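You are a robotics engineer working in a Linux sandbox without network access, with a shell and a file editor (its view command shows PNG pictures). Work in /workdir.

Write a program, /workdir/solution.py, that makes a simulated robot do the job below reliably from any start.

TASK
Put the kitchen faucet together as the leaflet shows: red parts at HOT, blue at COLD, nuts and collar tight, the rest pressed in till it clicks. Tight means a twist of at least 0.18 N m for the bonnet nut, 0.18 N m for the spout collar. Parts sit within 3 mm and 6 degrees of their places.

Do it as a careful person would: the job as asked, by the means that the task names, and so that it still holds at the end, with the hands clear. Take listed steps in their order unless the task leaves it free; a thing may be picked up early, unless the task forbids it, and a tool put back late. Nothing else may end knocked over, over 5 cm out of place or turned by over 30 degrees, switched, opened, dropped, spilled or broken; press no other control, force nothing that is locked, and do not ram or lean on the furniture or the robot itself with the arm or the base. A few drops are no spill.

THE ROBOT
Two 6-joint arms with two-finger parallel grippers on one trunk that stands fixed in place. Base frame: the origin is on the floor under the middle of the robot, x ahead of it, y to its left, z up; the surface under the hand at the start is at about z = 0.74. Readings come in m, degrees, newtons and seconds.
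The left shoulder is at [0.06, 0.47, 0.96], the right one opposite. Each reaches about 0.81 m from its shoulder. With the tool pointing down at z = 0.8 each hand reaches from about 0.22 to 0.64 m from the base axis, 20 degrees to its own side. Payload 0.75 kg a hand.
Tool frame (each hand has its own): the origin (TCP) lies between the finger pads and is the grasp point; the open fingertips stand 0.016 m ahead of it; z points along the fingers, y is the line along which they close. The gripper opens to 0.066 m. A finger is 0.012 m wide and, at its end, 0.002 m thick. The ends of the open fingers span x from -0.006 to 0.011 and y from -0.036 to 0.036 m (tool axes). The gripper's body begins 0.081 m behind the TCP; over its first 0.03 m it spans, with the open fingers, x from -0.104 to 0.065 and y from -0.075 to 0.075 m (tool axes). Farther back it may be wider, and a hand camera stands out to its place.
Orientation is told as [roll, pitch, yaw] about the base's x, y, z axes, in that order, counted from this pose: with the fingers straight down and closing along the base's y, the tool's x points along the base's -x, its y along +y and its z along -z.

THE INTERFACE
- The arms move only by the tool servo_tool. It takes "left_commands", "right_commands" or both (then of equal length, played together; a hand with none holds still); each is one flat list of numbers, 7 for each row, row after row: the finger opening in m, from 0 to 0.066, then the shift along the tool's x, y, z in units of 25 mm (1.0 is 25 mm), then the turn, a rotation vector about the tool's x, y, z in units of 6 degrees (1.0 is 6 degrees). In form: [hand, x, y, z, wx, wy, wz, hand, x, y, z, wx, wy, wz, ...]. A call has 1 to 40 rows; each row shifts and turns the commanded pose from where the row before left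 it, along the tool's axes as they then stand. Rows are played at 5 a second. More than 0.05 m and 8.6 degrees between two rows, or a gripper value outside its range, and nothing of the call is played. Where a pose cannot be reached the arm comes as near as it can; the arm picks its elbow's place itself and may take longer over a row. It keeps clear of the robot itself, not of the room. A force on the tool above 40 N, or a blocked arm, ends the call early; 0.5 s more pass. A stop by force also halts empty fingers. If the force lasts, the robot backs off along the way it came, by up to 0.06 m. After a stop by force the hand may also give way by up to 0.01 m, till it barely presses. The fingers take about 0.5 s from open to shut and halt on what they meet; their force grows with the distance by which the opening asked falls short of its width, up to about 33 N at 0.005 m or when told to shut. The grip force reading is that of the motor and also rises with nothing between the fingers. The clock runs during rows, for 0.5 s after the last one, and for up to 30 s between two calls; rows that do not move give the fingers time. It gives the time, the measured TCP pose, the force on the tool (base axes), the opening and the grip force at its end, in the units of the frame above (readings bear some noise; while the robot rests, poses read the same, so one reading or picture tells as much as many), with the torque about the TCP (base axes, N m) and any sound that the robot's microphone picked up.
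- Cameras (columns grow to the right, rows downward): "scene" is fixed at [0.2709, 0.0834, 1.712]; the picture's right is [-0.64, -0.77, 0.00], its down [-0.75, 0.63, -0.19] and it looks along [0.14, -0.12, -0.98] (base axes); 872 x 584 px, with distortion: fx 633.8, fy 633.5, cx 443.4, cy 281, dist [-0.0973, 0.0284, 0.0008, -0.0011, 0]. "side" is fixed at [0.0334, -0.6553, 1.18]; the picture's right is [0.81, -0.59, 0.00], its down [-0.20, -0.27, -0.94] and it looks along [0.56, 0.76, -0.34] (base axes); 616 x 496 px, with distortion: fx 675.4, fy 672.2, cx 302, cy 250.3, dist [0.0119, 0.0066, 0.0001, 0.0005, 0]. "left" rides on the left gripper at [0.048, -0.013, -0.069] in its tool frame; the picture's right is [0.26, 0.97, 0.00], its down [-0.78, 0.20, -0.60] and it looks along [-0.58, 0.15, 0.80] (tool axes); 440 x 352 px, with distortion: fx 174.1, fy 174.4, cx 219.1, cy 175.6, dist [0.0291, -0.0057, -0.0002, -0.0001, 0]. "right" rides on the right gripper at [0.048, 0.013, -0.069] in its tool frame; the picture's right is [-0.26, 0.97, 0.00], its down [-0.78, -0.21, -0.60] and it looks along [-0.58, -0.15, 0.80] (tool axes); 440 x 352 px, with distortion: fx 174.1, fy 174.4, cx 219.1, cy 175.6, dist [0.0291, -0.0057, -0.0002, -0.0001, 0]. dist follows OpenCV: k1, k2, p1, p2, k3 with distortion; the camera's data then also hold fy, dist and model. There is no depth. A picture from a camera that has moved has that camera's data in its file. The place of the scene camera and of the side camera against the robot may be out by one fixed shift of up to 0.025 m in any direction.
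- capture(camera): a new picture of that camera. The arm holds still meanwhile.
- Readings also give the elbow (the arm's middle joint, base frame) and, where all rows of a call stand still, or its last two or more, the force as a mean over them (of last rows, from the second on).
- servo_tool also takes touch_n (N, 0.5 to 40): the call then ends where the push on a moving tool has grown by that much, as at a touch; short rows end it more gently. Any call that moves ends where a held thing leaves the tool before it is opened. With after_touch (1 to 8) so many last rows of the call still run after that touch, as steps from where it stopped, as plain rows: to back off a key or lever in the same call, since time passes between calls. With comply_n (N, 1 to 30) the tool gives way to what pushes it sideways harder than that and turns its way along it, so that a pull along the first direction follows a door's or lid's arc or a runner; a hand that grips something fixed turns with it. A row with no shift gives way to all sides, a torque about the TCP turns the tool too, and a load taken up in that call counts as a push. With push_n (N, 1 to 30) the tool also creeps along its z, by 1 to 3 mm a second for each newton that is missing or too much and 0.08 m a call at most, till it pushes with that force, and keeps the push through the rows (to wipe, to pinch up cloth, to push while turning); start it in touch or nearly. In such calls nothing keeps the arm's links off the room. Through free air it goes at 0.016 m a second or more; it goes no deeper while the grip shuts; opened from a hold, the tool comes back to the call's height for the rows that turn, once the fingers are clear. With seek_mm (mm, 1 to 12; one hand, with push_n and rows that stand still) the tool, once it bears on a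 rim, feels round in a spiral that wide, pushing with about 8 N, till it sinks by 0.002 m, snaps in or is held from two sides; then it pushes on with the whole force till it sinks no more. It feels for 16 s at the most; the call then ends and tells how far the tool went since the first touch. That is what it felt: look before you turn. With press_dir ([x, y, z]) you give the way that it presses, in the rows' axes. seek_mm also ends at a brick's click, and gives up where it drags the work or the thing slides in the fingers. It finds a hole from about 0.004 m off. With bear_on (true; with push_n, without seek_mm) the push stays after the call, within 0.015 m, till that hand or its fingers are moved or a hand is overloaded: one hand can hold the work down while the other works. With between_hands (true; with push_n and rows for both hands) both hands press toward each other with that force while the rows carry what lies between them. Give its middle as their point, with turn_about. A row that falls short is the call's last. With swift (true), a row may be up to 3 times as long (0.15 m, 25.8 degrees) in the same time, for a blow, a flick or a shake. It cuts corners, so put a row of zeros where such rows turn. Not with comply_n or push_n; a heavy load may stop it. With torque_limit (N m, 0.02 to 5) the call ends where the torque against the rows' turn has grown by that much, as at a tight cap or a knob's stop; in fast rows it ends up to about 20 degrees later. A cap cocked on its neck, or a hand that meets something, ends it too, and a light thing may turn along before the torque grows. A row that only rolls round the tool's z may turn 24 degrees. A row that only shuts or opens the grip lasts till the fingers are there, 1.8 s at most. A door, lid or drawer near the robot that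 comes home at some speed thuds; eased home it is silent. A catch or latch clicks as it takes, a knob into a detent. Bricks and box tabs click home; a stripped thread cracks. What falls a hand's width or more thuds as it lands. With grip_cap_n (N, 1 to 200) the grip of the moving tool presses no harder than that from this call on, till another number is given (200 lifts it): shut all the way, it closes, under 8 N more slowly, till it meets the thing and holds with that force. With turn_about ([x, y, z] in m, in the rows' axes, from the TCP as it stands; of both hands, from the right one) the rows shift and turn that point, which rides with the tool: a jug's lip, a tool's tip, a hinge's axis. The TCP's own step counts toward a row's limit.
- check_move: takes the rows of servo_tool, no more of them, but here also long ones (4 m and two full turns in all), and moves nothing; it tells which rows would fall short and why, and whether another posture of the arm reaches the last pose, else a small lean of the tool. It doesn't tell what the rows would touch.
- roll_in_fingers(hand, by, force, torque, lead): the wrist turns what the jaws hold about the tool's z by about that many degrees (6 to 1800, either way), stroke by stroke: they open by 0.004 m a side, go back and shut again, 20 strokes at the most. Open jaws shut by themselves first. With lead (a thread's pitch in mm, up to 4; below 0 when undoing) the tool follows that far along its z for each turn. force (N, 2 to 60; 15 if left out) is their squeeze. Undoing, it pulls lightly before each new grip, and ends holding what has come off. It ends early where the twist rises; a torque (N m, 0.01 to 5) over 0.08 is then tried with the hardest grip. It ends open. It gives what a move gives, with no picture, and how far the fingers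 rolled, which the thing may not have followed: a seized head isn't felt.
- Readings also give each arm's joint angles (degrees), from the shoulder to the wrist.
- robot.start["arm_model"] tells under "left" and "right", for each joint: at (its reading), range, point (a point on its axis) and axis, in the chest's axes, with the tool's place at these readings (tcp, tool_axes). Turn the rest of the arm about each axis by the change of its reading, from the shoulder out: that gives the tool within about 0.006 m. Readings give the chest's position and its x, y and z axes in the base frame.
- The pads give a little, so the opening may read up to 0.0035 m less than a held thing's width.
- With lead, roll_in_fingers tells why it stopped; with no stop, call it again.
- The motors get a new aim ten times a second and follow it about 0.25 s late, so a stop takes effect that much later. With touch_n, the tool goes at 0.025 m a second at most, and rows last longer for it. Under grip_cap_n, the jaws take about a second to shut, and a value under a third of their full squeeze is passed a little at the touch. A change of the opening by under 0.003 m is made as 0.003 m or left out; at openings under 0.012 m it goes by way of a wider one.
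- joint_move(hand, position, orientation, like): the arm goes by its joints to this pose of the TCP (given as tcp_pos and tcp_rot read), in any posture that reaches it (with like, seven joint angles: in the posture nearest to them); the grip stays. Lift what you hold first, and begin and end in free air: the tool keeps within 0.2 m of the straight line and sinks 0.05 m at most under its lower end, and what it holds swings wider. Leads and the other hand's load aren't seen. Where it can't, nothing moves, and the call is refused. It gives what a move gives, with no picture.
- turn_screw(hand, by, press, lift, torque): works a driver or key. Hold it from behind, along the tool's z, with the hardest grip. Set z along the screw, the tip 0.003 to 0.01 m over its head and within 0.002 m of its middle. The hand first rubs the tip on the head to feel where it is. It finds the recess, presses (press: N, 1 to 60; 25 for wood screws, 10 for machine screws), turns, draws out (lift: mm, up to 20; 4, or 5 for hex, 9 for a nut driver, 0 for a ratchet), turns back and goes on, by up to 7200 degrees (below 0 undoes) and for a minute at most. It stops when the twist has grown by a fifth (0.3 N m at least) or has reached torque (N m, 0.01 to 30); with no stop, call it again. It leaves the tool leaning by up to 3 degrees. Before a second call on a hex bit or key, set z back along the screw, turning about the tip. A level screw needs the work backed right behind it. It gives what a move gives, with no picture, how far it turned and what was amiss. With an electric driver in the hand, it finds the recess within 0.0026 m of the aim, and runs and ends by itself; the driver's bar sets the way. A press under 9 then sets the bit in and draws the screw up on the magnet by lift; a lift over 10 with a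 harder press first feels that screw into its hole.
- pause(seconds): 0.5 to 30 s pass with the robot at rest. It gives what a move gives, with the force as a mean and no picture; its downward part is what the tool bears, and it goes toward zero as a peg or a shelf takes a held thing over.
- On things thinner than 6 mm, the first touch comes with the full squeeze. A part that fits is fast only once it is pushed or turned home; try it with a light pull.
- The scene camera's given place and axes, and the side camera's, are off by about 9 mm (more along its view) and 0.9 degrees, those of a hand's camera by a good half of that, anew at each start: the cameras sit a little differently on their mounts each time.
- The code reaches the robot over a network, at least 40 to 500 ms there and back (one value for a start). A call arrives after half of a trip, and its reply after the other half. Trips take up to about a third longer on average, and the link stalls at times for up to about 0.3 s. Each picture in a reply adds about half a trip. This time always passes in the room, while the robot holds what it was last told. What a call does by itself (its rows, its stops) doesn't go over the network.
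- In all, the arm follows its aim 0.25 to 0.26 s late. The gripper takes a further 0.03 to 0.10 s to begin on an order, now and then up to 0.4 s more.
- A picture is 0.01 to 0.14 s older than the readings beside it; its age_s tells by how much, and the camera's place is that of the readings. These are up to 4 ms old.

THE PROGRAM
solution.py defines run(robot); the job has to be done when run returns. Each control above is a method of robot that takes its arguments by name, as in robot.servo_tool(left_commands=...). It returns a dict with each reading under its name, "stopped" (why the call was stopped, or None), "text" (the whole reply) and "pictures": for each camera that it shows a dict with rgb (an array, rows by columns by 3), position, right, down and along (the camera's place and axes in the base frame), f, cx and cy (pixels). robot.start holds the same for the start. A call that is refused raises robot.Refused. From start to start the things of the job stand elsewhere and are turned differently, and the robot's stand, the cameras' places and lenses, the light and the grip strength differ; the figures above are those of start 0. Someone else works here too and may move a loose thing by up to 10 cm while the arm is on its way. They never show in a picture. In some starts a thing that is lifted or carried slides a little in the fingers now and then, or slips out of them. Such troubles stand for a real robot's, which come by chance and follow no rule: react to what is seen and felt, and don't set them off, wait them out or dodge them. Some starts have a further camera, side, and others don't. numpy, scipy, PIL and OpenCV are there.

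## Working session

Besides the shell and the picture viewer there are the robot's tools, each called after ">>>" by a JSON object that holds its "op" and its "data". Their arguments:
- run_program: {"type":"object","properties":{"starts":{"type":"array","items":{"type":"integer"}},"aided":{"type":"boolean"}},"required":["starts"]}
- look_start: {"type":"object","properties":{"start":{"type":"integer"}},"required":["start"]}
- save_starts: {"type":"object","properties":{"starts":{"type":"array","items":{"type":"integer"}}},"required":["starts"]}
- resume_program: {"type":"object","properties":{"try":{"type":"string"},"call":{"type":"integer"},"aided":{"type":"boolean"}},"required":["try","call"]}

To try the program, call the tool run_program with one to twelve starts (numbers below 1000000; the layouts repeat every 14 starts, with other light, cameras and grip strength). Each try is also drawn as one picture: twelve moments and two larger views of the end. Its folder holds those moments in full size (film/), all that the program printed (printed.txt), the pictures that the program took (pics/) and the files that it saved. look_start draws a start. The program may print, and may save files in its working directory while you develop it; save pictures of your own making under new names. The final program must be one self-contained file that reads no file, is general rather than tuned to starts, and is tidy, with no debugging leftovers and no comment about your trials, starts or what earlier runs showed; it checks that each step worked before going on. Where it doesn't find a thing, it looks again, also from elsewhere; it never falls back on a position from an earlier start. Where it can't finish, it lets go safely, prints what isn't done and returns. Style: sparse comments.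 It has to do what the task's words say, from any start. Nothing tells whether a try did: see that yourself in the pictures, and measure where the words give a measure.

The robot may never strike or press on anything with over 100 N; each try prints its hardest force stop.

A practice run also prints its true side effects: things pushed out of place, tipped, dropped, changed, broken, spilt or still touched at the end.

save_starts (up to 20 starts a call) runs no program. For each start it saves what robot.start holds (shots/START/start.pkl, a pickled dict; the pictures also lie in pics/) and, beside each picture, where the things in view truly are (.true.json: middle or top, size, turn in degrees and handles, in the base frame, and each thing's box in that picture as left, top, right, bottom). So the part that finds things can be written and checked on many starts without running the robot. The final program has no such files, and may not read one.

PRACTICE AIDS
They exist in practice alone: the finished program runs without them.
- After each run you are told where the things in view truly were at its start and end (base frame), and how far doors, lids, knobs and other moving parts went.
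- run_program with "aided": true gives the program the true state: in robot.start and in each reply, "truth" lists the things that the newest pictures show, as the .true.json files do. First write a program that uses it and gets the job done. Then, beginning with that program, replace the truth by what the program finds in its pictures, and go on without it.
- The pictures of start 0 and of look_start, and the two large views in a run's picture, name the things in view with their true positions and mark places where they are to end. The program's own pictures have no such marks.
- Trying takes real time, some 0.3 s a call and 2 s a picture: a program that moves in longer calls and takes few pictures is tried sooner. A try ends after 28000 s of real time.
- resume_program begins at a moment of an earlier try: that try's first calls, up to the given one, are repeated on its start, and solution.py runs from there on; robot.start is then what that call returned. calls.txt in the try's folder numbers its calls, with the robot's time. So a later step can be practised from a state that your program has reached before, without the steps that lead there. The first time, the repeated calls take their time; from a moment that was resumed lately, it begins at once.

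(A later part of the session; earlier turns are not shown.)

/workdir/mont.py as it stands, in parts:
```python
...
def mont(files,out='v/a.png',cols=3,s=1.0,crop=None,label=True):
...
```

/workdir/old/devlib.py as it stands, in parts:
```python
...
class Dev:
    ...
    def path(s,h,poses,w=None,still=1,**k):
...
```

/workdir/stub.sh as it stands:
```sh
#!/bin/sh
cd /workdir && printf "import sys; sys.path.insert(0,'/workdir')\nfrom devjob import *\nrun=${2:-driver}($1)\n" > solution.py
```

>>> {"op": "run_program", "data": {"starts": [300,301,302,303,304,305,306,307,308,309,310,311]}}

```text
start 300: the program ran to its end; ended at 1460 s after 807 calls; force stops 0; side effects: none; picture: runs/056_start300/film.png
truly, at the start (base frame, m): red valve cartridge middle [0.424, 0.249, 0.772], turned -96.0 degrees; blue valve cartridge middle [0.479, 0.244, 0.772], turned -96.0 degrees; spout bushing middle [0.451, -0.301, 0.778], turned -69.0 degrees; bonnet nut middle [0.431, 0.135, 0.749], turned -101.0 degrees; bonnet nut middle [0.29, 0.086, 0.749], turned -59.0 degrees; cross handle middle [0.371, -0.064, 0.756], turned -94.0 degrees; cross handle middle [0.338, -0.18, 0.756], turned -34.0 degrees; red index button middle [0.529, 0.238, 0.76], turned -96.0 degrees; blue index button middle [0.574, 0.234, 0.76], turned -96.0 degrees; spout collar middle [0.41, 0.062, 0.752], turned -65.0 degrees; gooseneck spout middle [0.527, -0.236, 0.852], turned -69.0 degrees; cartridge board middle [0.496, 0.242, 0.749], turned -96.0 degrees; spout board middle [0.516, -0.259, 0.762], turned -69.0 degrees; faucet leaflet middle [0.751, 0.092, 0.873], turned -93.0 degrees
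truly, at the end (base frame, m): red valve cartridge middle [0.51, 0.101, 0.838], turned -106.0 degrees; blue valve cartridge middle [0.51, -0.102, 0.838], turned -150.0 degrees; spout bushing middle [0.51, -0.001, 0.829], turned -121.0 degrees; bonnet nut middle [0.51, 0.101, 0.834], turned -164.0 degrees; bonnet nut middle [0.51, -0.102, 0.834], turned -92.0 degrees; cross handle middle [0.51, 0.101, 0.866], turned -92.0 degrees; cross handle middle [0.51, -0.102, 0.866], turned -1.0 degrees; red index button middle [0.51, 0.101, 0.885], turned -120.0 degrees; blue index button middle [0.51, -0.102, 0.885], turned -135.0 degrees; spout collar middle [0.51, 0.0, 0.837], turned -71.0 degrees; gooseneck spout middle [0.455, -0.001, 0.918], turned -89.0 degrees; spout board middle [0.514, -0.262, 0.762], turned -70.0 degrees; cartridge board middle [0.498, 0.241, 0.749], turned -96.0 degrees
The faucet is together.

start 301: the program ran to its end; ended at 1431 s after 863 calls; force stops 1, the hardest at 46 N; side effects: none; picture: runs/056_start301/film.png
truly, at the start (base frame, m): red valve cartridge middle [0.416, 0.275, 0.772], turned -102.0 degrees; blue valve cartridge middle [0.47, 0.264, 0.772], turned -102.0 degrees; spout bushing middle [0.399, -0.24, 0.778], turned -97.0 degrees; bonnet nut middle [0.396, 0.153, 0.749], turned -125.0 degrees; bonnet nut middle [0.39, 0.073, 0.749], turned -67.0 degrees; cross handle middle [0.378, -0.045, 0.756], turned -78.0 degrees; cross handle middle [0.307, -0.147, 0.756], turned -65.0 degrees; red index button middle [0.519, 0.254, 0.76], turned -102.0 degrees; blue index button middle [0.563, 0.244, 0.76], turned -102.0 degrees; spout collar middle [0.297, -0.029, 0.752], turned -119.0 degrees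; gooseneck spout middle [0.497, -0.218, 0.852], turned -97.0 degrees; spout board middle [0.477, -0.234, 0.762], turned -97.0 degrees; cartridge board middle [0.487, 0.26, 0.749], turned -102.0 degrees
truly, at the end (base frame, m): red valve cartridge middle [0.51, 0.101, 0.838], turned -105.0 degrees; blue valve cartridge middle [0.51, -0.102, 0.838], turned -150.0 degrees; spout bushing middle [0.51, -0.001, 0.829], turned -133.0 degrees; bonnet nut middle [0.51, 0.101, 0.834], turned -128.0 degrees; bonnet nut middle [0.51, -0.102, 0.834], turned -131.0 degrees; cross handle middle [0.51, 0.101, 0.866], turned -92.0 degrees; cross handle middle [0.51, -0.102, 0.866], turned -89.0 degrees; red index button middle [0.51, 0.101, 0.885], turned -105.0 degrees; blue index button middle [0.51, -0.102, 0.885], turned -150.0 degrees; spout collar middle [0.51, 0.0, 0.837], turned -118.0 degrees; gooseneck spout middle [0.455, -0.001, 0.917], turned -90.0 degrees; spout board middle [0.473, -0.235, 0.762], turned -98.0 degrees; cartridge board middle [0.485, 0.262, 0.749], turned -102.0 degrees
The faucet is together.

start 302: the program ran to its end; ended at 1703 s after 966 calls; force stops 0; side effects: none; picture: runs/056_start302/film.png
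truly, at the start (base frame, m): red valve cartridge middle [0.415, 0.28, 0.772], turned -89.0 degrees; blue valve cartridge middle [0.47, 0.281, 0.772], turned -89.0 degrees; spout bushing middle [0.345, -0.274, 0.778], turned -92.0 degrees; bonnet nut middle [0.349, 0.188, 0.749], turned -97.0 degrees; bonnet nut middle [0.29, 0.046, 0.749], turned -72.0 degrees; cross handle middle [0.416, 0.013, 0.756], turned -73.0 degrees; cross handle middle [0.307, -0.061, 0.756], turned -65.0 degrees; red index button middle [0.52, 0.282, 0.76], turned -89.0 degrees; blue index button middle [0.565, 0.283, 0.76], turned -89.0 degrees; spout collar middle [0.395, 0.119, 0.752], turned -66.0 degrees; gooseneck spout middle [0.441, -0.243, 0.852], turned -92.0 degrees; spout board middle [0.422, -0.26, 0.762], turned -92.0 degrees; cartridge board middle [0.487, 0.281, 0.749], turned -89.0 degrees
truly, at the end (base frame, m): red valve cartridge middle [0.51, 0.102, 0.838], turned -104.0 degrees; blue valve cartridge middle [0.51, -0.102, 0.838], turned -120.0 degrees; spout bushing middle [0.51, 0.0, 0.829], turned -144.0 degrees; bonnet nut middle [0.51, 0.102, 0.834], turned -82.0 degrees; bonnet nut middle [0.51, -0.102, 0.834], turned -92.0 degrees; cross handle middle [0.51, 0.102, 0.866], turned -178.0 degrees; cross handle middle [0.51, -0.102, 0.866], turned -89.0 degrees; red index button middle [0.51, 0.102, 0.885], turned -135.0 degrees; blue index button middle [0.51, -0.102, 0.885], turned -122.0 degrees; spout collar middle [0.51, 0.0, 0.837], turned -73.0 degrees; gooseneck spout middle [0.455, 0.0, 0.918], turned -90.0 degrees; spout board middle [0.419, -0.261, 0.762], turned -93.0 degrees; cartridge board middle [0.483, 0.282, 0.749], turned -89.0 degrees
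bonnet nut: the bonnet nut isn't in its place
The faucet is together.

start 303: the program ran to its end; ended at 1356 s after 779 calls; force stops 0; side effects: faucet spout is still touched; picture: runs/056_start303/film.png
truly, at the start (base frame, m): red valve cartridge middle [0.416, 0.257, 0.772], turned -92.0 degrees; blue valve cartridge middle [0.471, 0.255, 0.772], turned -92.0 degrees; spout bushing middle [0.4, -0.236, 0.778], turned -85.0 degrees; bonnet nut middle [0.427, 0.128, 0.749], turned -73.0 degrees; bonnet nut middle [0.337, 0.136, 0.749], turned -77.0 degrees; cross handle middle [0.342, -0.071, 0.756], turned -118.0 degrees; cross handle middle [0.3, -0.219, 0.756], turned -69.0 degrees; red index button middle [0.52, 0.252, 0.76], turned -92.0 degrees; blue index button middle [0.565, 0.25, 0.76], turned -92.0 degrees; spout collar middle [0.405, 0.016, 0.752], turned -69.0 degrees; gooseneck spout middle [0.491, -0.194, 0.852], turned -85.0 degrees; cartridge board middle [0.488, 0.254, 0.749], turned -92.0 degrees; spout board middle [0.474, -0.213, 0.762], turned -85.0 degrees; faucet leaflet middle [0.715, 0.016, 0.873], turned -89.0 degrees
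truly, at the end (base frame, m): red valve cartridge middle [0.51, 0.101, 0.838], turned -105.0 degrees; blue valve cartridge middle [0.51, -0.102, 0.838], turned 166.0 degrees; spout bushing middle [0.51, 0.0, 0.829], turned -33.0 degrees; bonnet nut middle [0.51, -0.102, 0.834], turned 140.0 degrees; bonnet nut middle [0.51, 0.101, 0.834], turned -87.0 degrees; cross handle middle [0.342, -0.071, 0.756], turned -118.0 degrees; cross handle middle [0.3, -0.219, 0.756], turned -69.0 degrees; red index button middle [0.517, 0.253, 0.76], turned -92.0 degrees; blue index button middle [0.342, 0.021, 0.748], turned -115.0 degrees; spout collar middle [0.51, 0.0, 0.837], turned -87.0 degrees; gooseneck spout middle [0.445, -0.009, 1.169], turned -85.0 degrees; cartridge board middle [0.484, 0.254, 0.749], turned -92.0 degrees; faucet leaflet middle [0.715, 0.016, 0.873], turned -89.0 degrees
spout: the right hand can't reach [-0.002 -0.008  0.932]
spout: no room to put the spout down
spout: no room to put the spout down
spout: no room to put the spout down
spout: no room to put the spout down
spout: no room to put the spout down
spout: no room to put the spout down
spout: no room to put the spout down
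spout: no room to put the spout down
spout: no room to put the spout down
spout: given up
no room to put the spout down
no room to put the spout down
no room to put the spout down
Not fitted: spout, cross handle, cross handle, red button, blue button

start 304: the program ran to its end; ended at 1434 s after 898 calls; force stops 0; side effects: none; picture: runs/056_start304/film.png
truly, at the start (base frame, m): red valve cartridge middle [0.432, 0.237, 0.772], turned -83.0 degrees; blue valve cartridge middle [0.486, 0.244, 0.772], turned -83.0 degrees; spout bushing middle [0.453, -0.255, 0.778], turned -88.0 degrees; bonnet nut middle [0.326, 0.236, 0.749], turned -86.0 degrees; bonnet nut middle [0.32, 0.078, 0.749], turned -104.0 degrees; cross handle middle [0.392, -0.086, 0.756], turned -108.0 degrees; cross handle middle [0.316, -0.23, 0.756], turned -106.0 degrees; red index button middle [0.536, 0.25, 0.76], turned -83.0 degrees; blue index button middle [0.58, 0.256, 0.76], turned -83.0 degrees; spout collar middle [0.418, 0.099, 0.752], turned -91.0 degrees; gooseneck spout middle [0.546, -0.217, 0.852], turned -88.0 degrees; spout board middle [0.528, -0.236, 0.762], turned -88.0 degrees; cartridge board middle [0.504, 0.246, 0.749], turned -83.0 degrees; faucet leaflet middle [0.726, 0.048, 0.873], turned -90.0 degrees
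truly, at the end (base frame, m): red valve cartridge middle [0.51, 0.101, 0.838], turned -90.0 degrees; blue valve cartridge middle [0.51, -0.102, 0.838], turned -164.0 degrees; spout bushing middle [0.51, 0.0, 0.829], turned -28.0 degrees; bonnet nut middle [0.51, 0.101, 0.834], turned -88.0 degrees; bonnet nut middle [0.51, -0.102, 0.834], turned -158.0 degrees; cross handle middle [0.51, 0.101, 0.866], turned 0.0 degrees; cross handle middle [0.51, -0.102, 0.866], turned -92.0 degrees; red index button middle [0.51, 0.101, 0.885], turned -102.0 degrees; blue index button middle [0.51, -0.102, 0.885], turned -120.0 degrees; spout collar middle [0.51, 0.0, 0.837], turned -131.0 degrees; gooseneck spout middle [0.455, 0.0, 0.918], turned -90.0 degrees; cartridge board middle [0.502, 0.244, 0.749], turned -83.0 degrees; spout board middle [0.524, -0.236, 0.762], turned -88.0 degrees
The faucet is together.

start 305: the program ran to its end; ended at 1449 s after 503 calls; force stops 0; side effects: none; picture: runs/056_start305/film.png
truly, at the start (base frame, m): red valve cartridge middle [0.4, 0.24, 0.772], turned -93.0 degrees; blue valve cartridge middle [0.455, 0.238, 0.772], turned -93.0 degrees; spout bushing middle [0.353, -0.278, 0.778], turned -88.0 degrees; bonnet nut middle [0.414, 0.085, 0.749], turned -97.0 degrees; bonnet nut middle [0.307, 0.006, 0.749], turned -70.0 degrees; cross handle middle [0.407, -0.078, 0.756], turned -75.0 degrees; cross handle middle [0.316, -0.15, 0.756], turned -89.0 degrees; red index button middle [0.505, 0.235, 0.76], turned -93.0 degrees; blue index button middle [0.55, 0.233, 0.76], turned -93.0 degrees; spout collar middle [0.41, 0.02, 0.752], turned -56.0 degrees; gooseneck spout middle [0.446, -0.241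, 0.852], turned -88.0 degrees; cartridge board middle [0.473, 0.237, 0.749], turned -93.0 degrees; spout board middle [0.428, -0.259, 0.762], turned -88.0 degrees; faucet leaflet middle [0.719, 0.031, 0.873], turned -94.0 degrees
truly, at the end (base frame, m): red valve cartridge middle [0.51, 0.102, 0.838], turned -112.0 degrees; blue valve cartridge middle [0.354, -0.159, 0.752], turned -4.0 degrees; spout bushing middle [0.51, 0.0, 0.829], turned -150.0 degrees; bonnet nut middle [0.414, 0.085, 0.749], turned -97.0 degrees; bonnet nut middle [0.307, 0.006, 0.749], turned -70.0 degrees; cross handle middle [0.408, -0.078, 0.756], turned -75.0 degrees; cross handle middle [0.316, -0.15, 0.756], turned -90.0 degrees; red index button middle [0.504, 0.235, 0.76], turned -92.0 degrees; blue index button middle [0.549, 0.233, 0.76], turned -92.0 degrees; spout collar middle [0.41, 0.02, 0.752], turned -56.0 degrees; gooseneck spout middle [0.445, -0.241, 0.852], turned -88.0 degrees; spout board middle [0.427, -0.26, 0.762], turned -88.0 degrees; cartridge board middle [0.472, 0.236, 0.749], turned -92.0 degrees
blue cartridge: stopped in row 9 (right hand): the held thing left the tool; the commanded pose is now the measured one
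blue cartridge: the blue cartridge is out of reach
blue cartridge: the blue cartridge is out of reach
blue cartridge: the blue cartridge is out of reach
blue cartridge: the blue cartridge is out of reach
blue cartridge: the blue cartridge is out of reach
blue cartridge: the blue cartridge is out of reach
blue cartridge: the blue cartridge is out of reach
blue cartridge: the blue cartridge is out of reach
blue cartridge: the blue cartridge is out of reach
blue cartridge: given up
Not fitted: blue cartridge, spout collar, bonnet nut, bonnet nut, spout, cross handle, cross handle, red button, blue button

start 306: the program ran to its end; ended at 1714 s after 1013 calls; force stops 0; side effects: none; picture: runs/056_start306/film.png
truly, at the start (base frame, m): red valve cartridge middle [0.406, 0.237, 0.772], turned -94.0 degrees; blue valve cartridge middle [0.461, 0.233, 0.772], turned -94.0 degrees; spout bushing middle [0.438, -0.242, 0.778], turned -85.0 degrees; bonnet nut middle [0.408, 0.13, 0.749], turned -92.0 degrees; bonnet nut middle [0.308, 0.009, 0.749], turned -58.0 degrees; cross handle middle [0.332, -0.085, 0.756], turned -102.0 degrees; cross handle middle [0.358, -0.189, 0.756], turned -73.0 degrees; red index button middle [0.511, 0.229, 0.76], turned -94.0 degrees; blue index button middle [0.556, 0.226, 0.76], turned -94.0 degrees; spout collar middle [0.409, -0.024, 0.752], turned -101.0 degrees; gooseneck spout middle [0.529, -0.2, 0.852], turned -85.0 degrees; cartridge board middle [0.478, 0.232, 0.749], turned -94.0 degrees; spout board middle [0.512, -0.219, 0.762], turned -85.0 degrees; faucet leaflet middle [0.727, 0.092, 0.873], turned -85.0 degrees
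truly, at the end (base frame, m): red valve cartridge middle [0.51, 0.101, 0.838], turned -98.0 degrees; blue valve cartridge middle [0.51, -0.102, 0.838], turned -180.0 degrees; spout bushing middle [0.51, 0.0, 0.829], turned -27.0 degrees; bonnet nut middle [0.51, 0.101, 0.834], turned -114.0 degrees; bonnet nut middle [0.51, -0.102, 0.834], turned -111.0 degrees; cross handle middle [0.51, 0.101, 0.866], turned -91.0 degrees; cross handle middle [0.51, -0.102, 0.866], turned -90.0 degrees; red index button middle [0.51, 0.101, 0.885], turned -106.0 degrees; blue index button middle [0.51, -0.102, 0.885], turned -120.0 degrees; spout collar middle [0.51, 0.0, 0.837], turned -120.0 degrees; gooseneck spout middle [0.455, -0.001, 0.918], turned -89.0 degrees; cartridge board middle [0.476, 0.232, 0.749], turned -95.0 degrees; spout board middle [0.51, -0.22, 0.762], turned -85.0 degrees
The faucet is together.

start 307: the program ran to its end; ended at 1812 s after 917 calls; force stops 0; side effects: none; picture: runs/056_start307/film.png
truly, at the start (base frame, m): red valve cartridge middle [0.351, 0.281, 0.772], turned -91.0 degrees; blue valve cartridge middle [0.406, 0.28, 0.772], turned -91.0 degrees; spout bushing middle [0.453, -0.275, 0.778], turned -79.0 degrees; bonnet nut middle [0.394, 0.17, 0.749], turned -111.0 degrees; bonnet nut middle [0.417, 0.021, 0.749], turned -85.0 degrees; cross handle middle [0.396, -0.088, 0.756], turned -85.0 degrees; cross handle middle [0.371, -0.169, 0.756], turned -102.0 degrees; red index button middle [0.456, 0.279, 0.76], turned -91.0 degrees; blue index button middle [0.501, 0.278, 0.76], turned -91.0 degrees; spout collar middle [0.332, 0.036, 0.752], turned -81.0 degrees; gooseneck spout middle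 [0.54, -0.224, 0.852], turned -79.0 degrees; cartridge board middle [0.424, 0.28, 0.749], turned -91.0 degrees; spout board middle [0.525, -0.246, 0.762], turned -79.0 degrees
truly, at the end (base frame, m): red valve cartridge middle [0.51, 0.102, 0.838], turned -98.0 degrees; blue valve cartridge middle [0.51, -0.102, 0.838], turned -137.0 degrees; spout bushing middle [0.51, 0.0, 0.829], turned -28.0 degrees; bonnet nut middle [0.51, 0.101, 0.834], turned -151.0 degrees; bonnet nut middle [0.51, -0.102, 0.834], turned -56.0 degrees; cross handle middle [0.51, 0.101, 0.866], turned 0.0 degrees; cross handle middle [0.51, -0.102, 0.866], turned -92.0 degrees; red index button middle [0.51, 0.101, 0.885], turned -105.0 degrees; blue index button middle [0.51, -0.102, 0.885], turned -150.0 degrees; spout collar middle [0.51, 0.0, 0.837], turned -130.0 degrees; gooseneck spout middle [0.455, 0.0, 0.918], turned -90.0 degrees; cartridge board middle [0.422, 0.28, 0.749], turned -92.0 degrees; spout board middle [0.516, -0.25, 0.762], turned -80.0 degrees
spout: the spout isn't in its place
The faucet is together.

start 308: the program ran to its end; ended at 2381 s after 1177 calls; force stops 0; side effects: none; picture: runs/056_start308/film.png
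truly, at the start (base frame, m): red valve cartridge middle [0.429, 0.197, 0.772], turned -62.0 degrees; blue valve cartridge middle [0.478, 0.223, 0.772], turned -62.0 degrees; spout bushing middle [0.423, -0.247, 0.778], turned -91.0 degrees; bonnet nut middle [0.29, 0.197, 0.749], turned -89.0 degrees; bonnet nut middle [0.347, 0.052, 0.749], turned -88.0 degrees; cross handle middle [0.415, 0.003, 0.756], turned -98.0 degrees; cross handle middle [0.362, -0.123, 0.756], turned -56.0 degrees; red index button middle [0.522, 0.247, 0.76], turned -62.0 degrees; blue index button middle [0.562, 0.268, 0.76], turned -62.0 degrees; spout collar middle [0.289, -0.029, 0.752], turned -75.0 degrees; gooseneck spout middle [0.518, -0.215, 0.852], turned -91.0 degrees; spout board middle [0.499, -0.233, 0.762], turned -91.0 degrees; cartridge board middle [0.493, 0.231, 0.749], turned -62.0 degrees
truly, at the end (base frame, m): red valve cartridge middle [0.51, 0.102, 0.838], turned -75.0 degrees; blue valve cartridge middle [0.509, -0.102, 0.838], turned -136.0 degrees; spout bushing middle [0.51, 0.0, 0.829], turned -119.0 degrees; bonnet nut middle [0.51, 0.101, 0.834], turned -93.0 degrees; bonnet nut middle [0.51, -0.102, 0.834], turned -157.0 degrees; cross handle middle [0.51, 0.101, 0.866], turned 2.0 degrees; cross handle middle [0.51, -0.102, 0.866], turned -91.0 degrees; red index button middle [0.51, 0.101, 0.885], turned -90.0 degrees; blue index button middle [0.51, -0.102, 0.885], turned -165.0 degrees; spout collar middle [0.51, 0.0, 0.837], turned -28.0 degrees; gooseneck spout middle [0.455, 0.0, 0.918], turned -90.0 degrees; spout board middle [0.498, -0.233, 0.762], turned -91.0 degrees; cartridge board middle [0.491, 0.232, 0.749], turned -62.0 degrees
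bonnet nut: stopped in row 4 (right hand): the held thing left the tool; the commanded pose is now the measured one
spout: stopped in row 7 (right hand): the held thing left the tool; the commanded pose is now the measured one
spout: the cross handle isn't in its place
cross handle: stopped in row 5 (right hand): the held thing left the tool; the commanded pose is now the measured one
The faucet is together.

start 309: the program ran to its end; ended at 1499 s after 851 calls; force stops 0; side effects: none; picture: runs/056_start309/film.png
truly, at the start (base frame, m): red valve cartridge middle [0.406, 0.26, 0.772], turned -98.0 degrees; blue valve cartridge middle [0.46, 0.252, 0.772], turned -98.0 degrees; spout bushing middle [0.406, -0.261, 0.778], turned -86.0 degrees; bonnet nut middle [0.423, 0.142, 0.749], turned -104.0 degrees; bonnet nut middle [0.35, 0.131, 0.749], turned -80.0 degrees; cross handle middle [0.34, -0.067, 0.756], turned -70.0 degrees; cross handle middle [0.332, -0.157, 0.756], turned -89.0 degrees; red index button middle [0.51, 0.245, 0.76], turned -98.0 degrees; blue index button middle [0.554, 0.239, 0.76], turned -98.0 degrees; spout collar middle [0.331, 0.022, 0.752], turned -85.0 degrees; gooseneck spout middle [0.498, -0.221, 0.852], turned -86.0 degrees; spout board middle [0.48, -0.24, 0.762], turned -86.0 degrees; cartridge board middle [0.477, 0.25, 0.749], turned -98.0 degrees
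truly, at the end (base frame, m): red valve cartridge middle [0.51, 0.102, 0.838], turned -120.0 degrees; blue valve cartridge middle [0.51, -0.102, 0.838], turned 180.0 degrees; spout bushing middle [0.51, 0.0, 0.829], turned -116.0 degrees; bonnet nut middle [0.51, 0.101, 0.834], turned -137.0 degrees; bonnet nut middle [0.51, -0.102, 0.834], turned -131.0 degrees; cross handle middle [0.51, 0.101, 0.866], turned -92.0 degrees; cross handle middle [0.51, -0.102, 0.866], turned -90.0 degrees; red index button middle [0.51, 0.101, 0.885], turned -105.0 degrees; blue index button middle [0.51, -0.102, 0.885], turned -120.0 degrees; spout collar middle [0.51, 0.0, 0.837], turned -87.0 degrees; gooseneck spout middle [0.455, 0.0, 0.918], turned -90.0 degrees; spout board middle [0.479, -0.241, 0.762], turned -86.0 degrees; cartridge board middle [0.475, 0.251, 0.749], turned -98.0 degrees
red cartridge: the red cartridge isn't in its place
The faucet is together.

start 310: the program ran to its end; ended at 1717 s after 1004 calls; force stops 0; side effects: none; picture: runs/056_start310/film.png
truly, at the start (base frame, m): red valve cartridge middle [0.419, 0.249, 0.772], turned -89.0 degrees; blue valve cartridge middle [0.474, 0.25, 0.772], turned -89.0 degrees; spout bushing middle [0.426, -0.229, 0.778], turned -97.0 degrees; bonnet nut middle [0.338, 0.261, 0.749], turned -81.0 degrees; bonnet nut middle [0.293, 0.109, 0.749], turned -53.0 degrees; cross handle middle [0.384, -0.084, 0.756], turned -115.0 degrees; cross handle middle [0.343, -0.204, 0.756], turned -58.0 degrees; red index button middle [0.524, 0.251, 0.76], turned -89.0 degrees; blue index button middle [0.569, 0.252, 0.76], turned -89.0 degrees; spout collar middle [0.319, 0.038, 0.752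], turned -105.0 degrees; gooseneck spout middle [0.524, -0.207, 0.852], turned -97.0 degrees; spout board middle [0.504, -0.223, 0.762], turned -97.0 degrees; cartridge board middle [0.492, 0.251, 0.749], turned -89.0 degrees
truly, at the end (base frame, m): red valve cartridge middle [0.51, 0.102, 0.838], turned -108.0 degrees; blue valve cartridge middle [0.51, -0.102, 0.838], turned 179.0 degrees; spout bushing middle [0.51, 0.0, 0.829], turned -121.0 degrees; bonnet nut middle [0.51, 0.102, 0.834], turned -102.0 degrees; bonnet nut middle [0.51, -0.102, 0.834], turned -115.0 degrees; cross handle middle [0.51, 0.102, 0.866], turned -91.0 degrees; cross handle middle [0.51, -0.102, 0.866], turned -91.0 degrees; red index button middle [0.51, 0.102, 0.885], turned -105.0 degrees; blue index button middle [0.51, -0.102, 0.885], turned -124.0 degrees; spout collar middle [0.51, 0.0, 0.837], turned -87.0 degrees; gooseneck spout middle [0.455, -0.001, 0.918], turned -89.0 degrees; cartridge board middle [0.489, 0.252, 0.749], turned -89.0 degrees; spout board middle [0.498, -0.224, 0.762], turned -98.0 degrees
The faucet is together.

start 311: the program ran to its end; ended at 1836 s after 949 calls; force stops 0; side effects: none; picture: runs/056_start311/film.png
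truly, at the start (base frame, m): red valve cartridge middle [0.41, 0.219, 0.772], turned -72.0 degrees; blue valve cartridge middle [0.462, 0.237, 0.772], turned -72.0 degrees; spout bushing middle [0.404, -0.241, 0.778], turned -82.0 degrees; bonnet nut middle [0.325, 0.196, 0.749], turned -73.0 degrees; bonnet nut middle [0.409, 0.023, 0.749], turned -86.0 degrees; cross handle middle [0.304, -0.079, 0.756], turned -53.0 degrees; cross handle middle [0.314, -0.226, 0.756], turned -61.0 degrees; red index button middle [0.509, 0.252, 0.76], turned -72.0 degrees; blue index button middle [0.552, 0.266, 0.76], turned -72.0 degrees; spout collar middle [0.419, 0.088, 0.752], turned -67.0 degrees; gooseneck spout middle [0.493, -0.195, 0.852], turned -82.0 degrees; spout board middle [0.477, -0.215, 0.762], turned -82.0 degrees; cartridge board middle [0.478, 0.242, 0.749], turned -72.0 degrees
truly, at the end (base frame, m): red valve cartridge middle [0.51, 0.101, 0.838], turned -90.0 degrees; blue valve cartridge middle [0.51, -0.101, 0.838], turned -180.0 degrees; spout bushing middle [0.51, 0.0, 0.829], turned -121.0 degrees; bonnet nut middle [0.51, 0.101, 0.834], turned -86.0 degrees; bonnet nut middle [0.51, -0.102, 0.834], turned -143.0 degrees; cross handle middle [0.51, 0.101, 0.866], turned -2.0 degrees; cross handle middle [0.51, -0.102, 0.866], turned -90.0 degrees; red index button middle [0.51, 0.101, 0.885], turned -90.0 degrees; blue index button middle [0.51, -0.102, 0.885], turned -105.0 degrees; spout collar middle [0.51, 0.0, 0.837], turned -111.0 degrees; gooseneck spout middle [0.455, 0.0, 0.918], turned -90.0 degrees; spout board middle [0.479, -0.217, 0.762], turned -83.0 degrees; cartridge board middle [0.479, 0.243, 0.749], turned -72.0 degrees
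The faucet is together.
```

```bash
cd /workdir; cp -r src old/src_056; tail -30 runs/056_start303/calls.txt | cut -c1-220; ls runs/056_start303 runs/056_start303/pics | tail -12; grep -n -i "stop" runs/056_start301/calls.txt | head
```

```text
750 1308.2 s capture
751 1312.9 s servo_tool
752 1315.9 s servo_tool
753 1316.0 s capture
754 1316.3 s capture
755 1317.2 s capture
756 1320.5 s servo_tool
757 1321.6 s servo_tool
758 1322.7 s servo_tool
759 1323.7 s servo_tool
760 1324.8 s servo_tool
761 1325.0 s capture
762 1325.2 s capture
763 1326.1 s capture
764 1330.0 s servo_tool
765 1331.1 s servo_tool
766 1332.1 s servo_tool
767 1333.2 s servo_tool
768 1334.2 s servo_tool
769 1334.4 s capture
770 1334.7 s capture
771 1335.0 s capture
772 1339.1 s servo_tool
773 1341.4 s servo_tool
774 1343.8 s servo_tool
775 1346.1 s servo_tool
776 1348.4 s servo_tool
777 1350.7 s servo_tool
778 1353.0 s servo_tool
779 1356.2 s servo_tool
817_right.json
817_right.png
818_left.json
818_left.png
819_scene.json
819_scene.png
825_right.json
825_right.png
826_left.json
826_left.png
827_scene.json
827_scene.png
```

View /workdir/runs/056_start303/film.png

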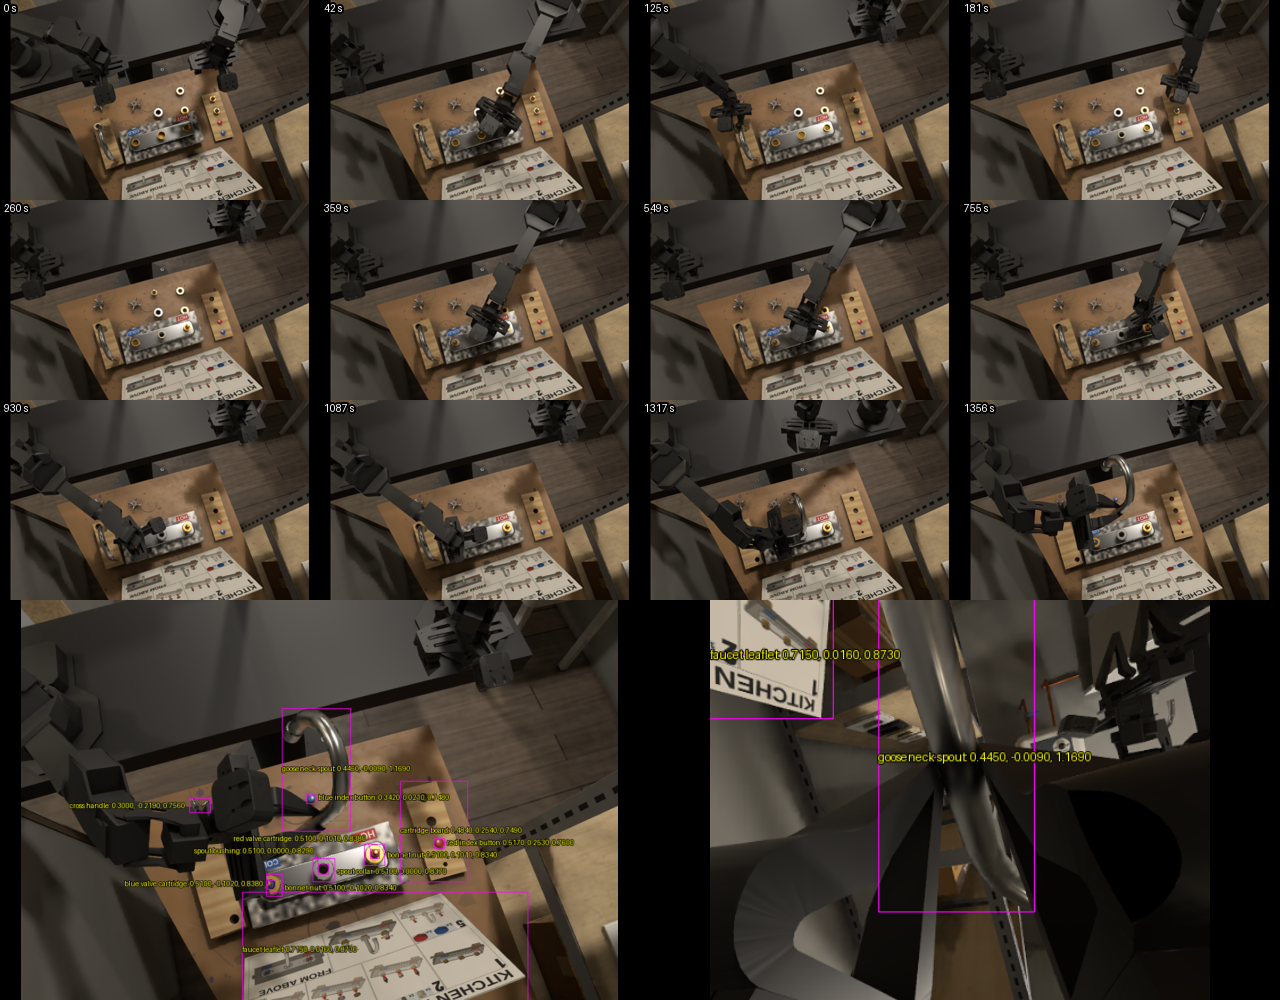

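View /workdir/runs/056_start305/film.png

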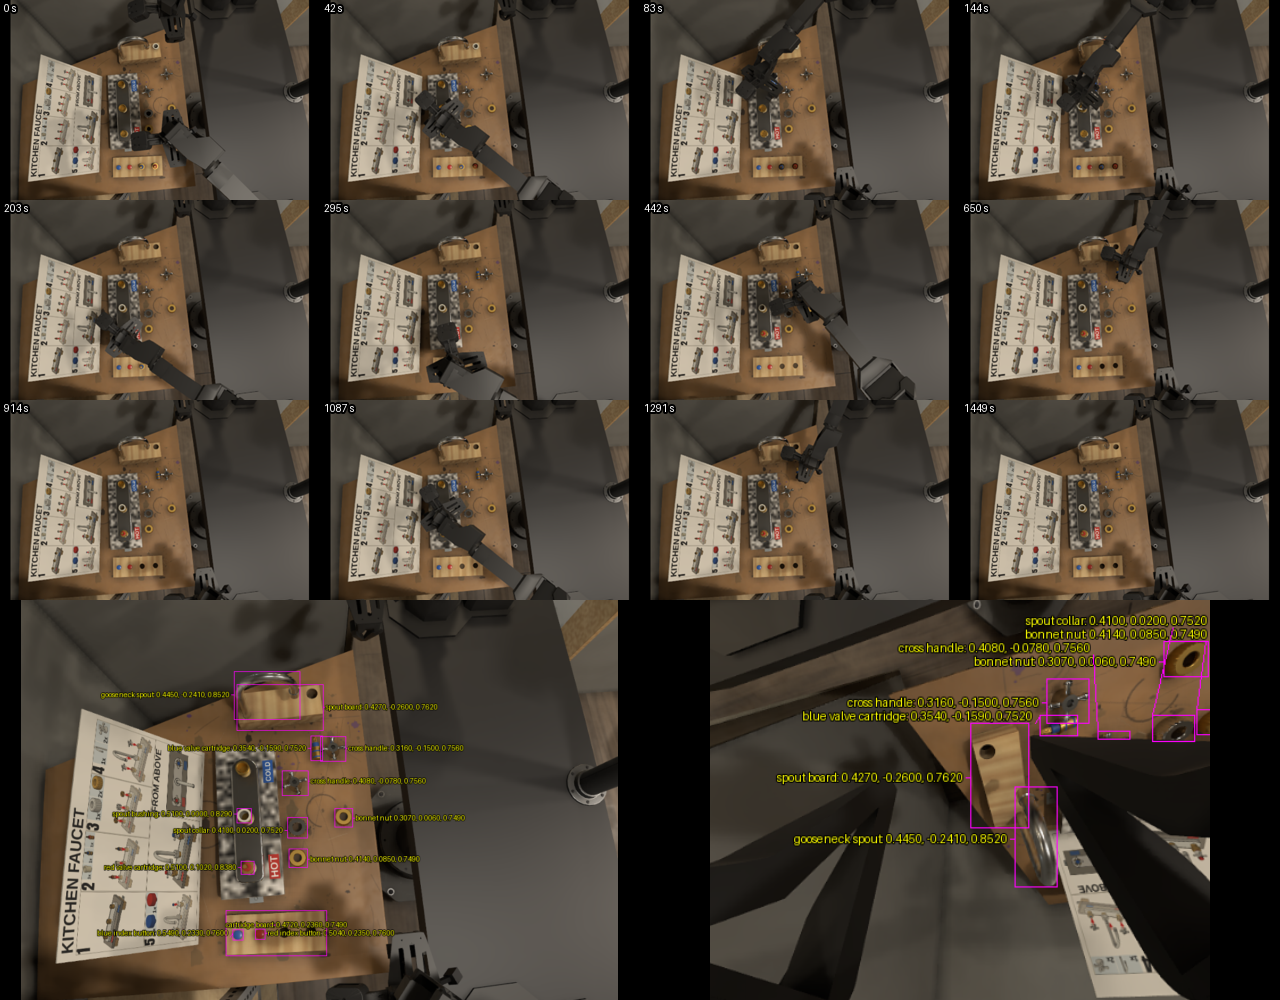

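```bash
cd /workdir && ls runs/056_start303/pics | grep png | sort -n | tail -16 | tr '\n' ' '; sed -n 728,752p runs/056_start303/calls.txt; python - <<'E'
import cv2,glob,os
from mont import mont
F=sorted(glob.glob('/workdir/runs/056_start303/pics/*.png'),key=lambda f:int(os.path.basename(f).split('_')[0]))[-12:]
L=[]
for f in F:
    im=cv2.imread(f); im=cv2.resize(im,(440,352)) if 'scene' in f else im
    im=(255*(im/255.)**.7).astype('uint8'); cv2.putText(im,os.path.basename(f),(5,15),0,.5,(0,255,255),1); L.append(im)
mont(L,cols=3)
E
```

```text
771_left.png 776_left.png 778_left.png 795_right.png 798_right.png 800_right.png 806_right.png 809_right.png 810_left.png 811_scene.png 817_right.png 818_left.png 819_scene.png 825_right.png 826_left.png 827_scene.png 728 1266.3 s servo_tool
729 1267.6 s servo_tool
730 1268.6 s servo_tool
731 1269.7 s servo_tool
732 1270.8 s servo_tool
733 1271.8 s servo_tool
734 1273.1 s servo_tool
735 1274.6 s servo_tool
736 1276.6 s servo_tool
737 1282.7 s servo_tool
738 1290.3 s servo_tool
739 1290.4 s capture
740 1293.6 s servo_tool
741 1294.7 s servo_tool
742 1294.8 s capture
743 1297.1 s servo_tool
744 1297.3 s capture
745 1301.2 s servo_tool
746 1302.5 s servo_tool
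747 1304.2 s servo_tool
748 1306.0 s servo_tool
749 1308.1 s servo_tool
750 1308.2 s capture
751 1312.9 s servo_tool
752 1315.9 s servo_tool
```

View /workdir/v/a.png

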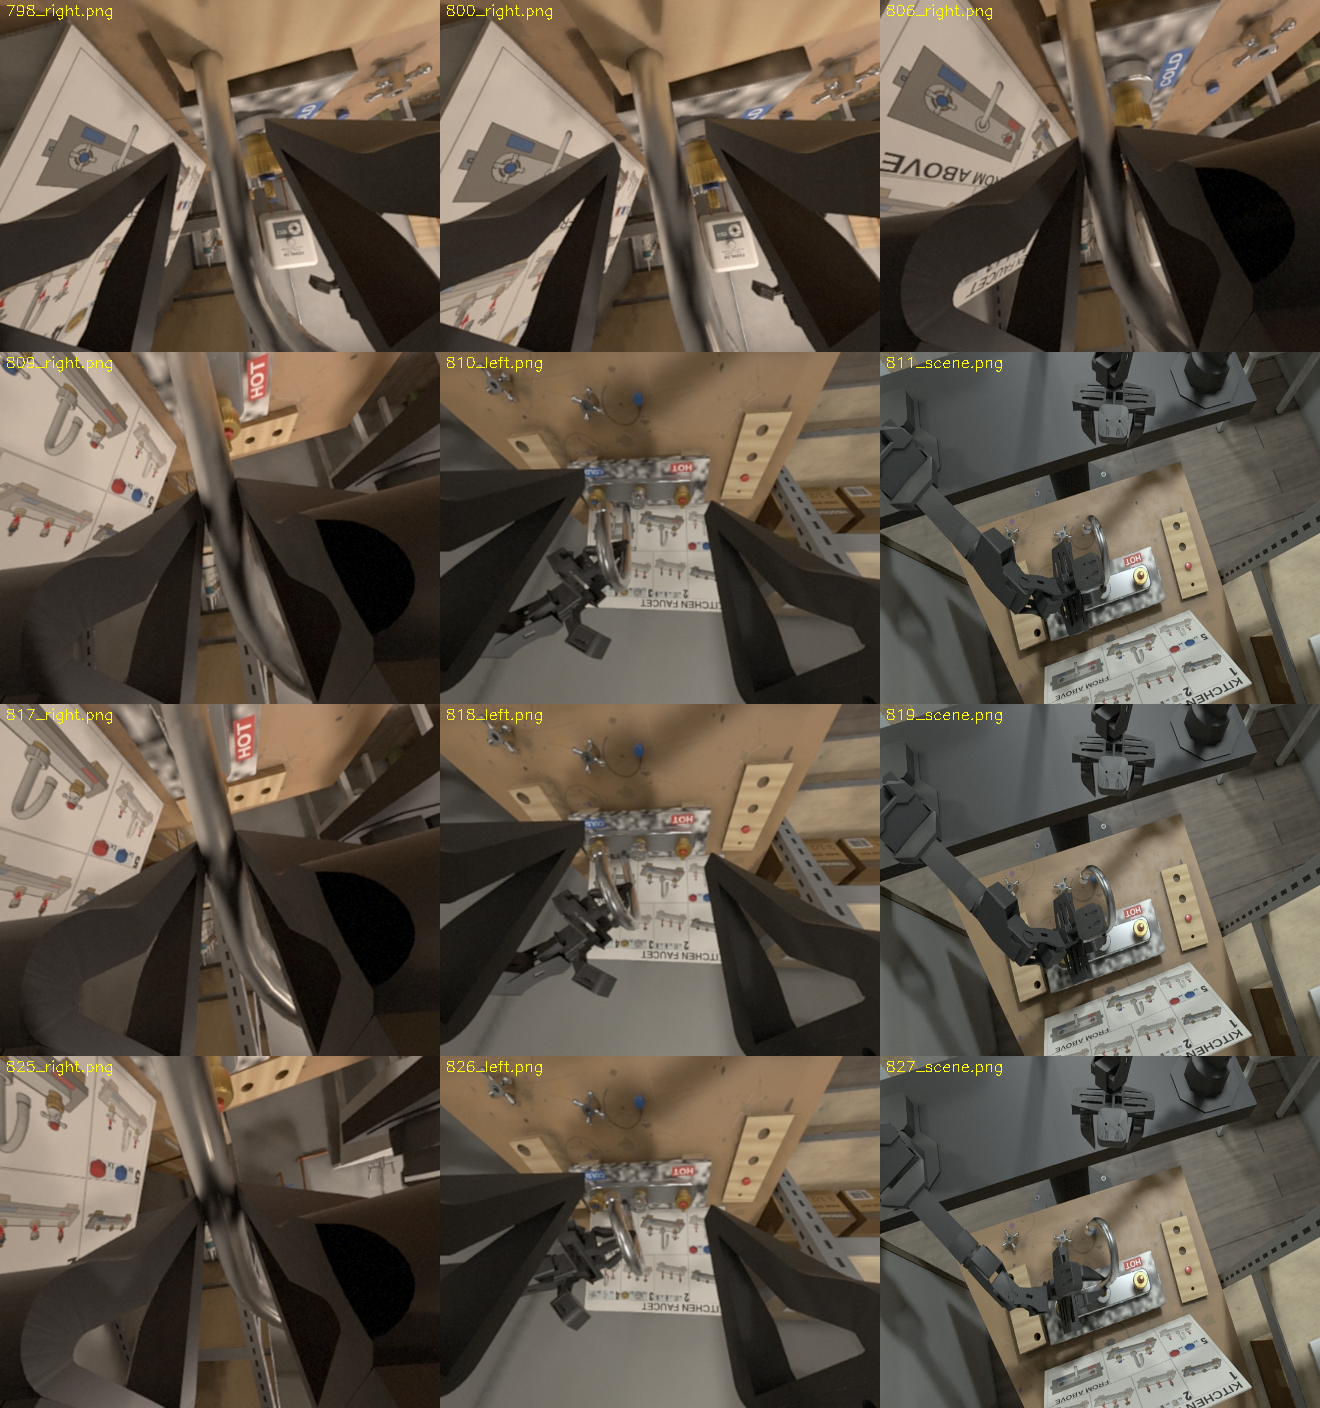

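```bash
cd /workdir && ./stub.sh "upto=7,most=3"
```

```text
(no output)
```

>>> {"op": "run_program", "data": {"starts": [303,305], "aided": true}}

```text
start 303: the program ran to its end; ended at 1398 s after 793 calls; force stops 0; side effects: none; picture: runs/057_start303/film.png
truly, at the start (base frame, m): red valve cartridge middle [0.416, 0.257, 0.772], turned -92.0 degrees; blue valve cartridge middle [0.471, 0.255, 0.772], turned -92.0 degrees; spout bushing middle [0.4, -0.236, 0.778], turned -85.0 degrees; bonnet nut middle [0.427, 0.128, 0.749], turned -73.0 degrees; bonnet nut middle [0.337, 0.136, 0.749], turned -77.0 degrees; cross handle middle [0.342, -0.071, 0.756], turned -118.0 degrees; cross handle middle [0.3, -0.219, 0.756], turned -69.0 degrees; red index button middle [0.52, 0.252, 0.76], turned -92.0 degrees; blue index button middle [0.565, 0.25, 0.76], turned -92.0 degrees; spout collar middle [0.405, 0.016, 0.752], turned -69.0 degrees; gooseneck spout middle [0.491, -0.194, 0.852], turned -85.0 degrees; cartridge board middle [0.488, 0.254, 0.749], turned -92.0 degrees; spout board middle [0.474, -0.213, 0.762], turned -85.0 degrees; faucet leaflet middle [0.715, 0.016, 0.873], turned -89.0 degrees
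truly, at the end (base frame, m): red valve cartridge middle [0.51, 0.102, 0.838], turned -106.0 degrees; blue valve cartridge middle [0.51, -0.102, 0.838], turned 180.0 degrees; spout bushing middle [0.51, 0.0, 0.829], turned -27.0 degrees; bonnet nut middle [0.51, -0.102, 0.834], turned 139.0 degrees; bonnet nut middle [0.51, 0.101, 0.834], turned -69.0 degrees; cross handle middle [0.342, -0.071, 0.756], turned -118.0 degrees; cross handle middle [0.3, -0.219, 0.756], turned -69.0 degrees; red index button middle [0.516, 0.253, 0.76], turned -92.0 degrees; blue index button middle [0.344, 0.024, 0.748], turned -90.0 degrees; spout collar middle [0.51, 0.0, 0.837], turned -82.0 degrees; gooseneck spout middle [0.455, 0.001, 0.918], turned -91.0 degrees; spout board middle [0.471, -0.216, 0.762], turned -86.0 degrees; cartridge board middle [0.484, 0.254, 0.749], turned -92.0 degrees
done 7

start 305: the program ran to its end; ended at 1345 s after 762 calls; force stops 1, the hardest at 44 N; side effects: none; picture: runs/057_start305/film.png
truly, at the start (base frame, m): red valve cartridge middle [0.4, 0.24, 0.772], turned -93.0 degrees; blue valve cartridge middle [0.455, 0.238, 0.772], turned -93.0 degrees; spout bushing middle [0.353, -0.278, 0.778], turned -88.0 degrees; bonnet nut middle [0.414, 0.085, 0.749], turned -97.0 degrees; bonnet nut middle [0.307, 0.006, 0.749], turned -70.0 degrees; cross handle middle [0.407, -0.078, 0.756], turned -75.0 degrees; cross handle middle [0.316, -0.15, 0.756], turned -89.0 degrees; red index button middle [0.505, 0.235, 0.76], turned -93.0 degrees; blue index button middle [0.55, 0.233, 0.76], turned -93.0 degrees; spout collar middle [0.41, 0.02, 0.752], turned -56.0 degrees; gooseneck spout middle [0.446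, -0.241, 0.852], turned -88.0 degrees; cartridge board middle [0.473, 0.237, 0.749], turned -93.0 degrees; spout board middle [0.428, -0.259, 0.762], turned -88.0 degrees; faucet leaflet middle [0.719, 0.031, 0.873], turned -94.0 degrees
truly, at the end (base frame, m): red valve cartridge middle [0.51, 0.102, 0.838], turned -106.0 degrees; blue valve cartridge middle [0.51, -0.102, 0.838], turned -132.0 degrees; spout bushing middle [0.51, 0.0, 0.829], turned -151.0 degrees; bonnet nut middle [0.51, 0.101, 0.834], turned -152.0 degrees; bonnet nut middle [0.51, -0.102, 0.834], turned -111.0 degrees; cross handle middle [0.346, 0.052, 0.756], turned 15.0 degrees; cross handle middle [0.316, -0.15, 0.756], turned -89.0 degrees; red index button middle [0.505, 0.235, 0.76], turned -93.0 degrees; blue index button middle [0.29, -0.054, 0.748], turned -135.0 degrees; spout collar middle [0.51, 0.0, 0.837], turned -72.0 degrees; gooseneck spout middle [0.455, 0.0, 0.918], turned -90.0 degrees; spout board middle [0.425, -0.261, 0.762], turned -89.0 degrees; cartridge board middle [0.473, 0.236, 0.749], turned -93.0 degrees
done 7
```

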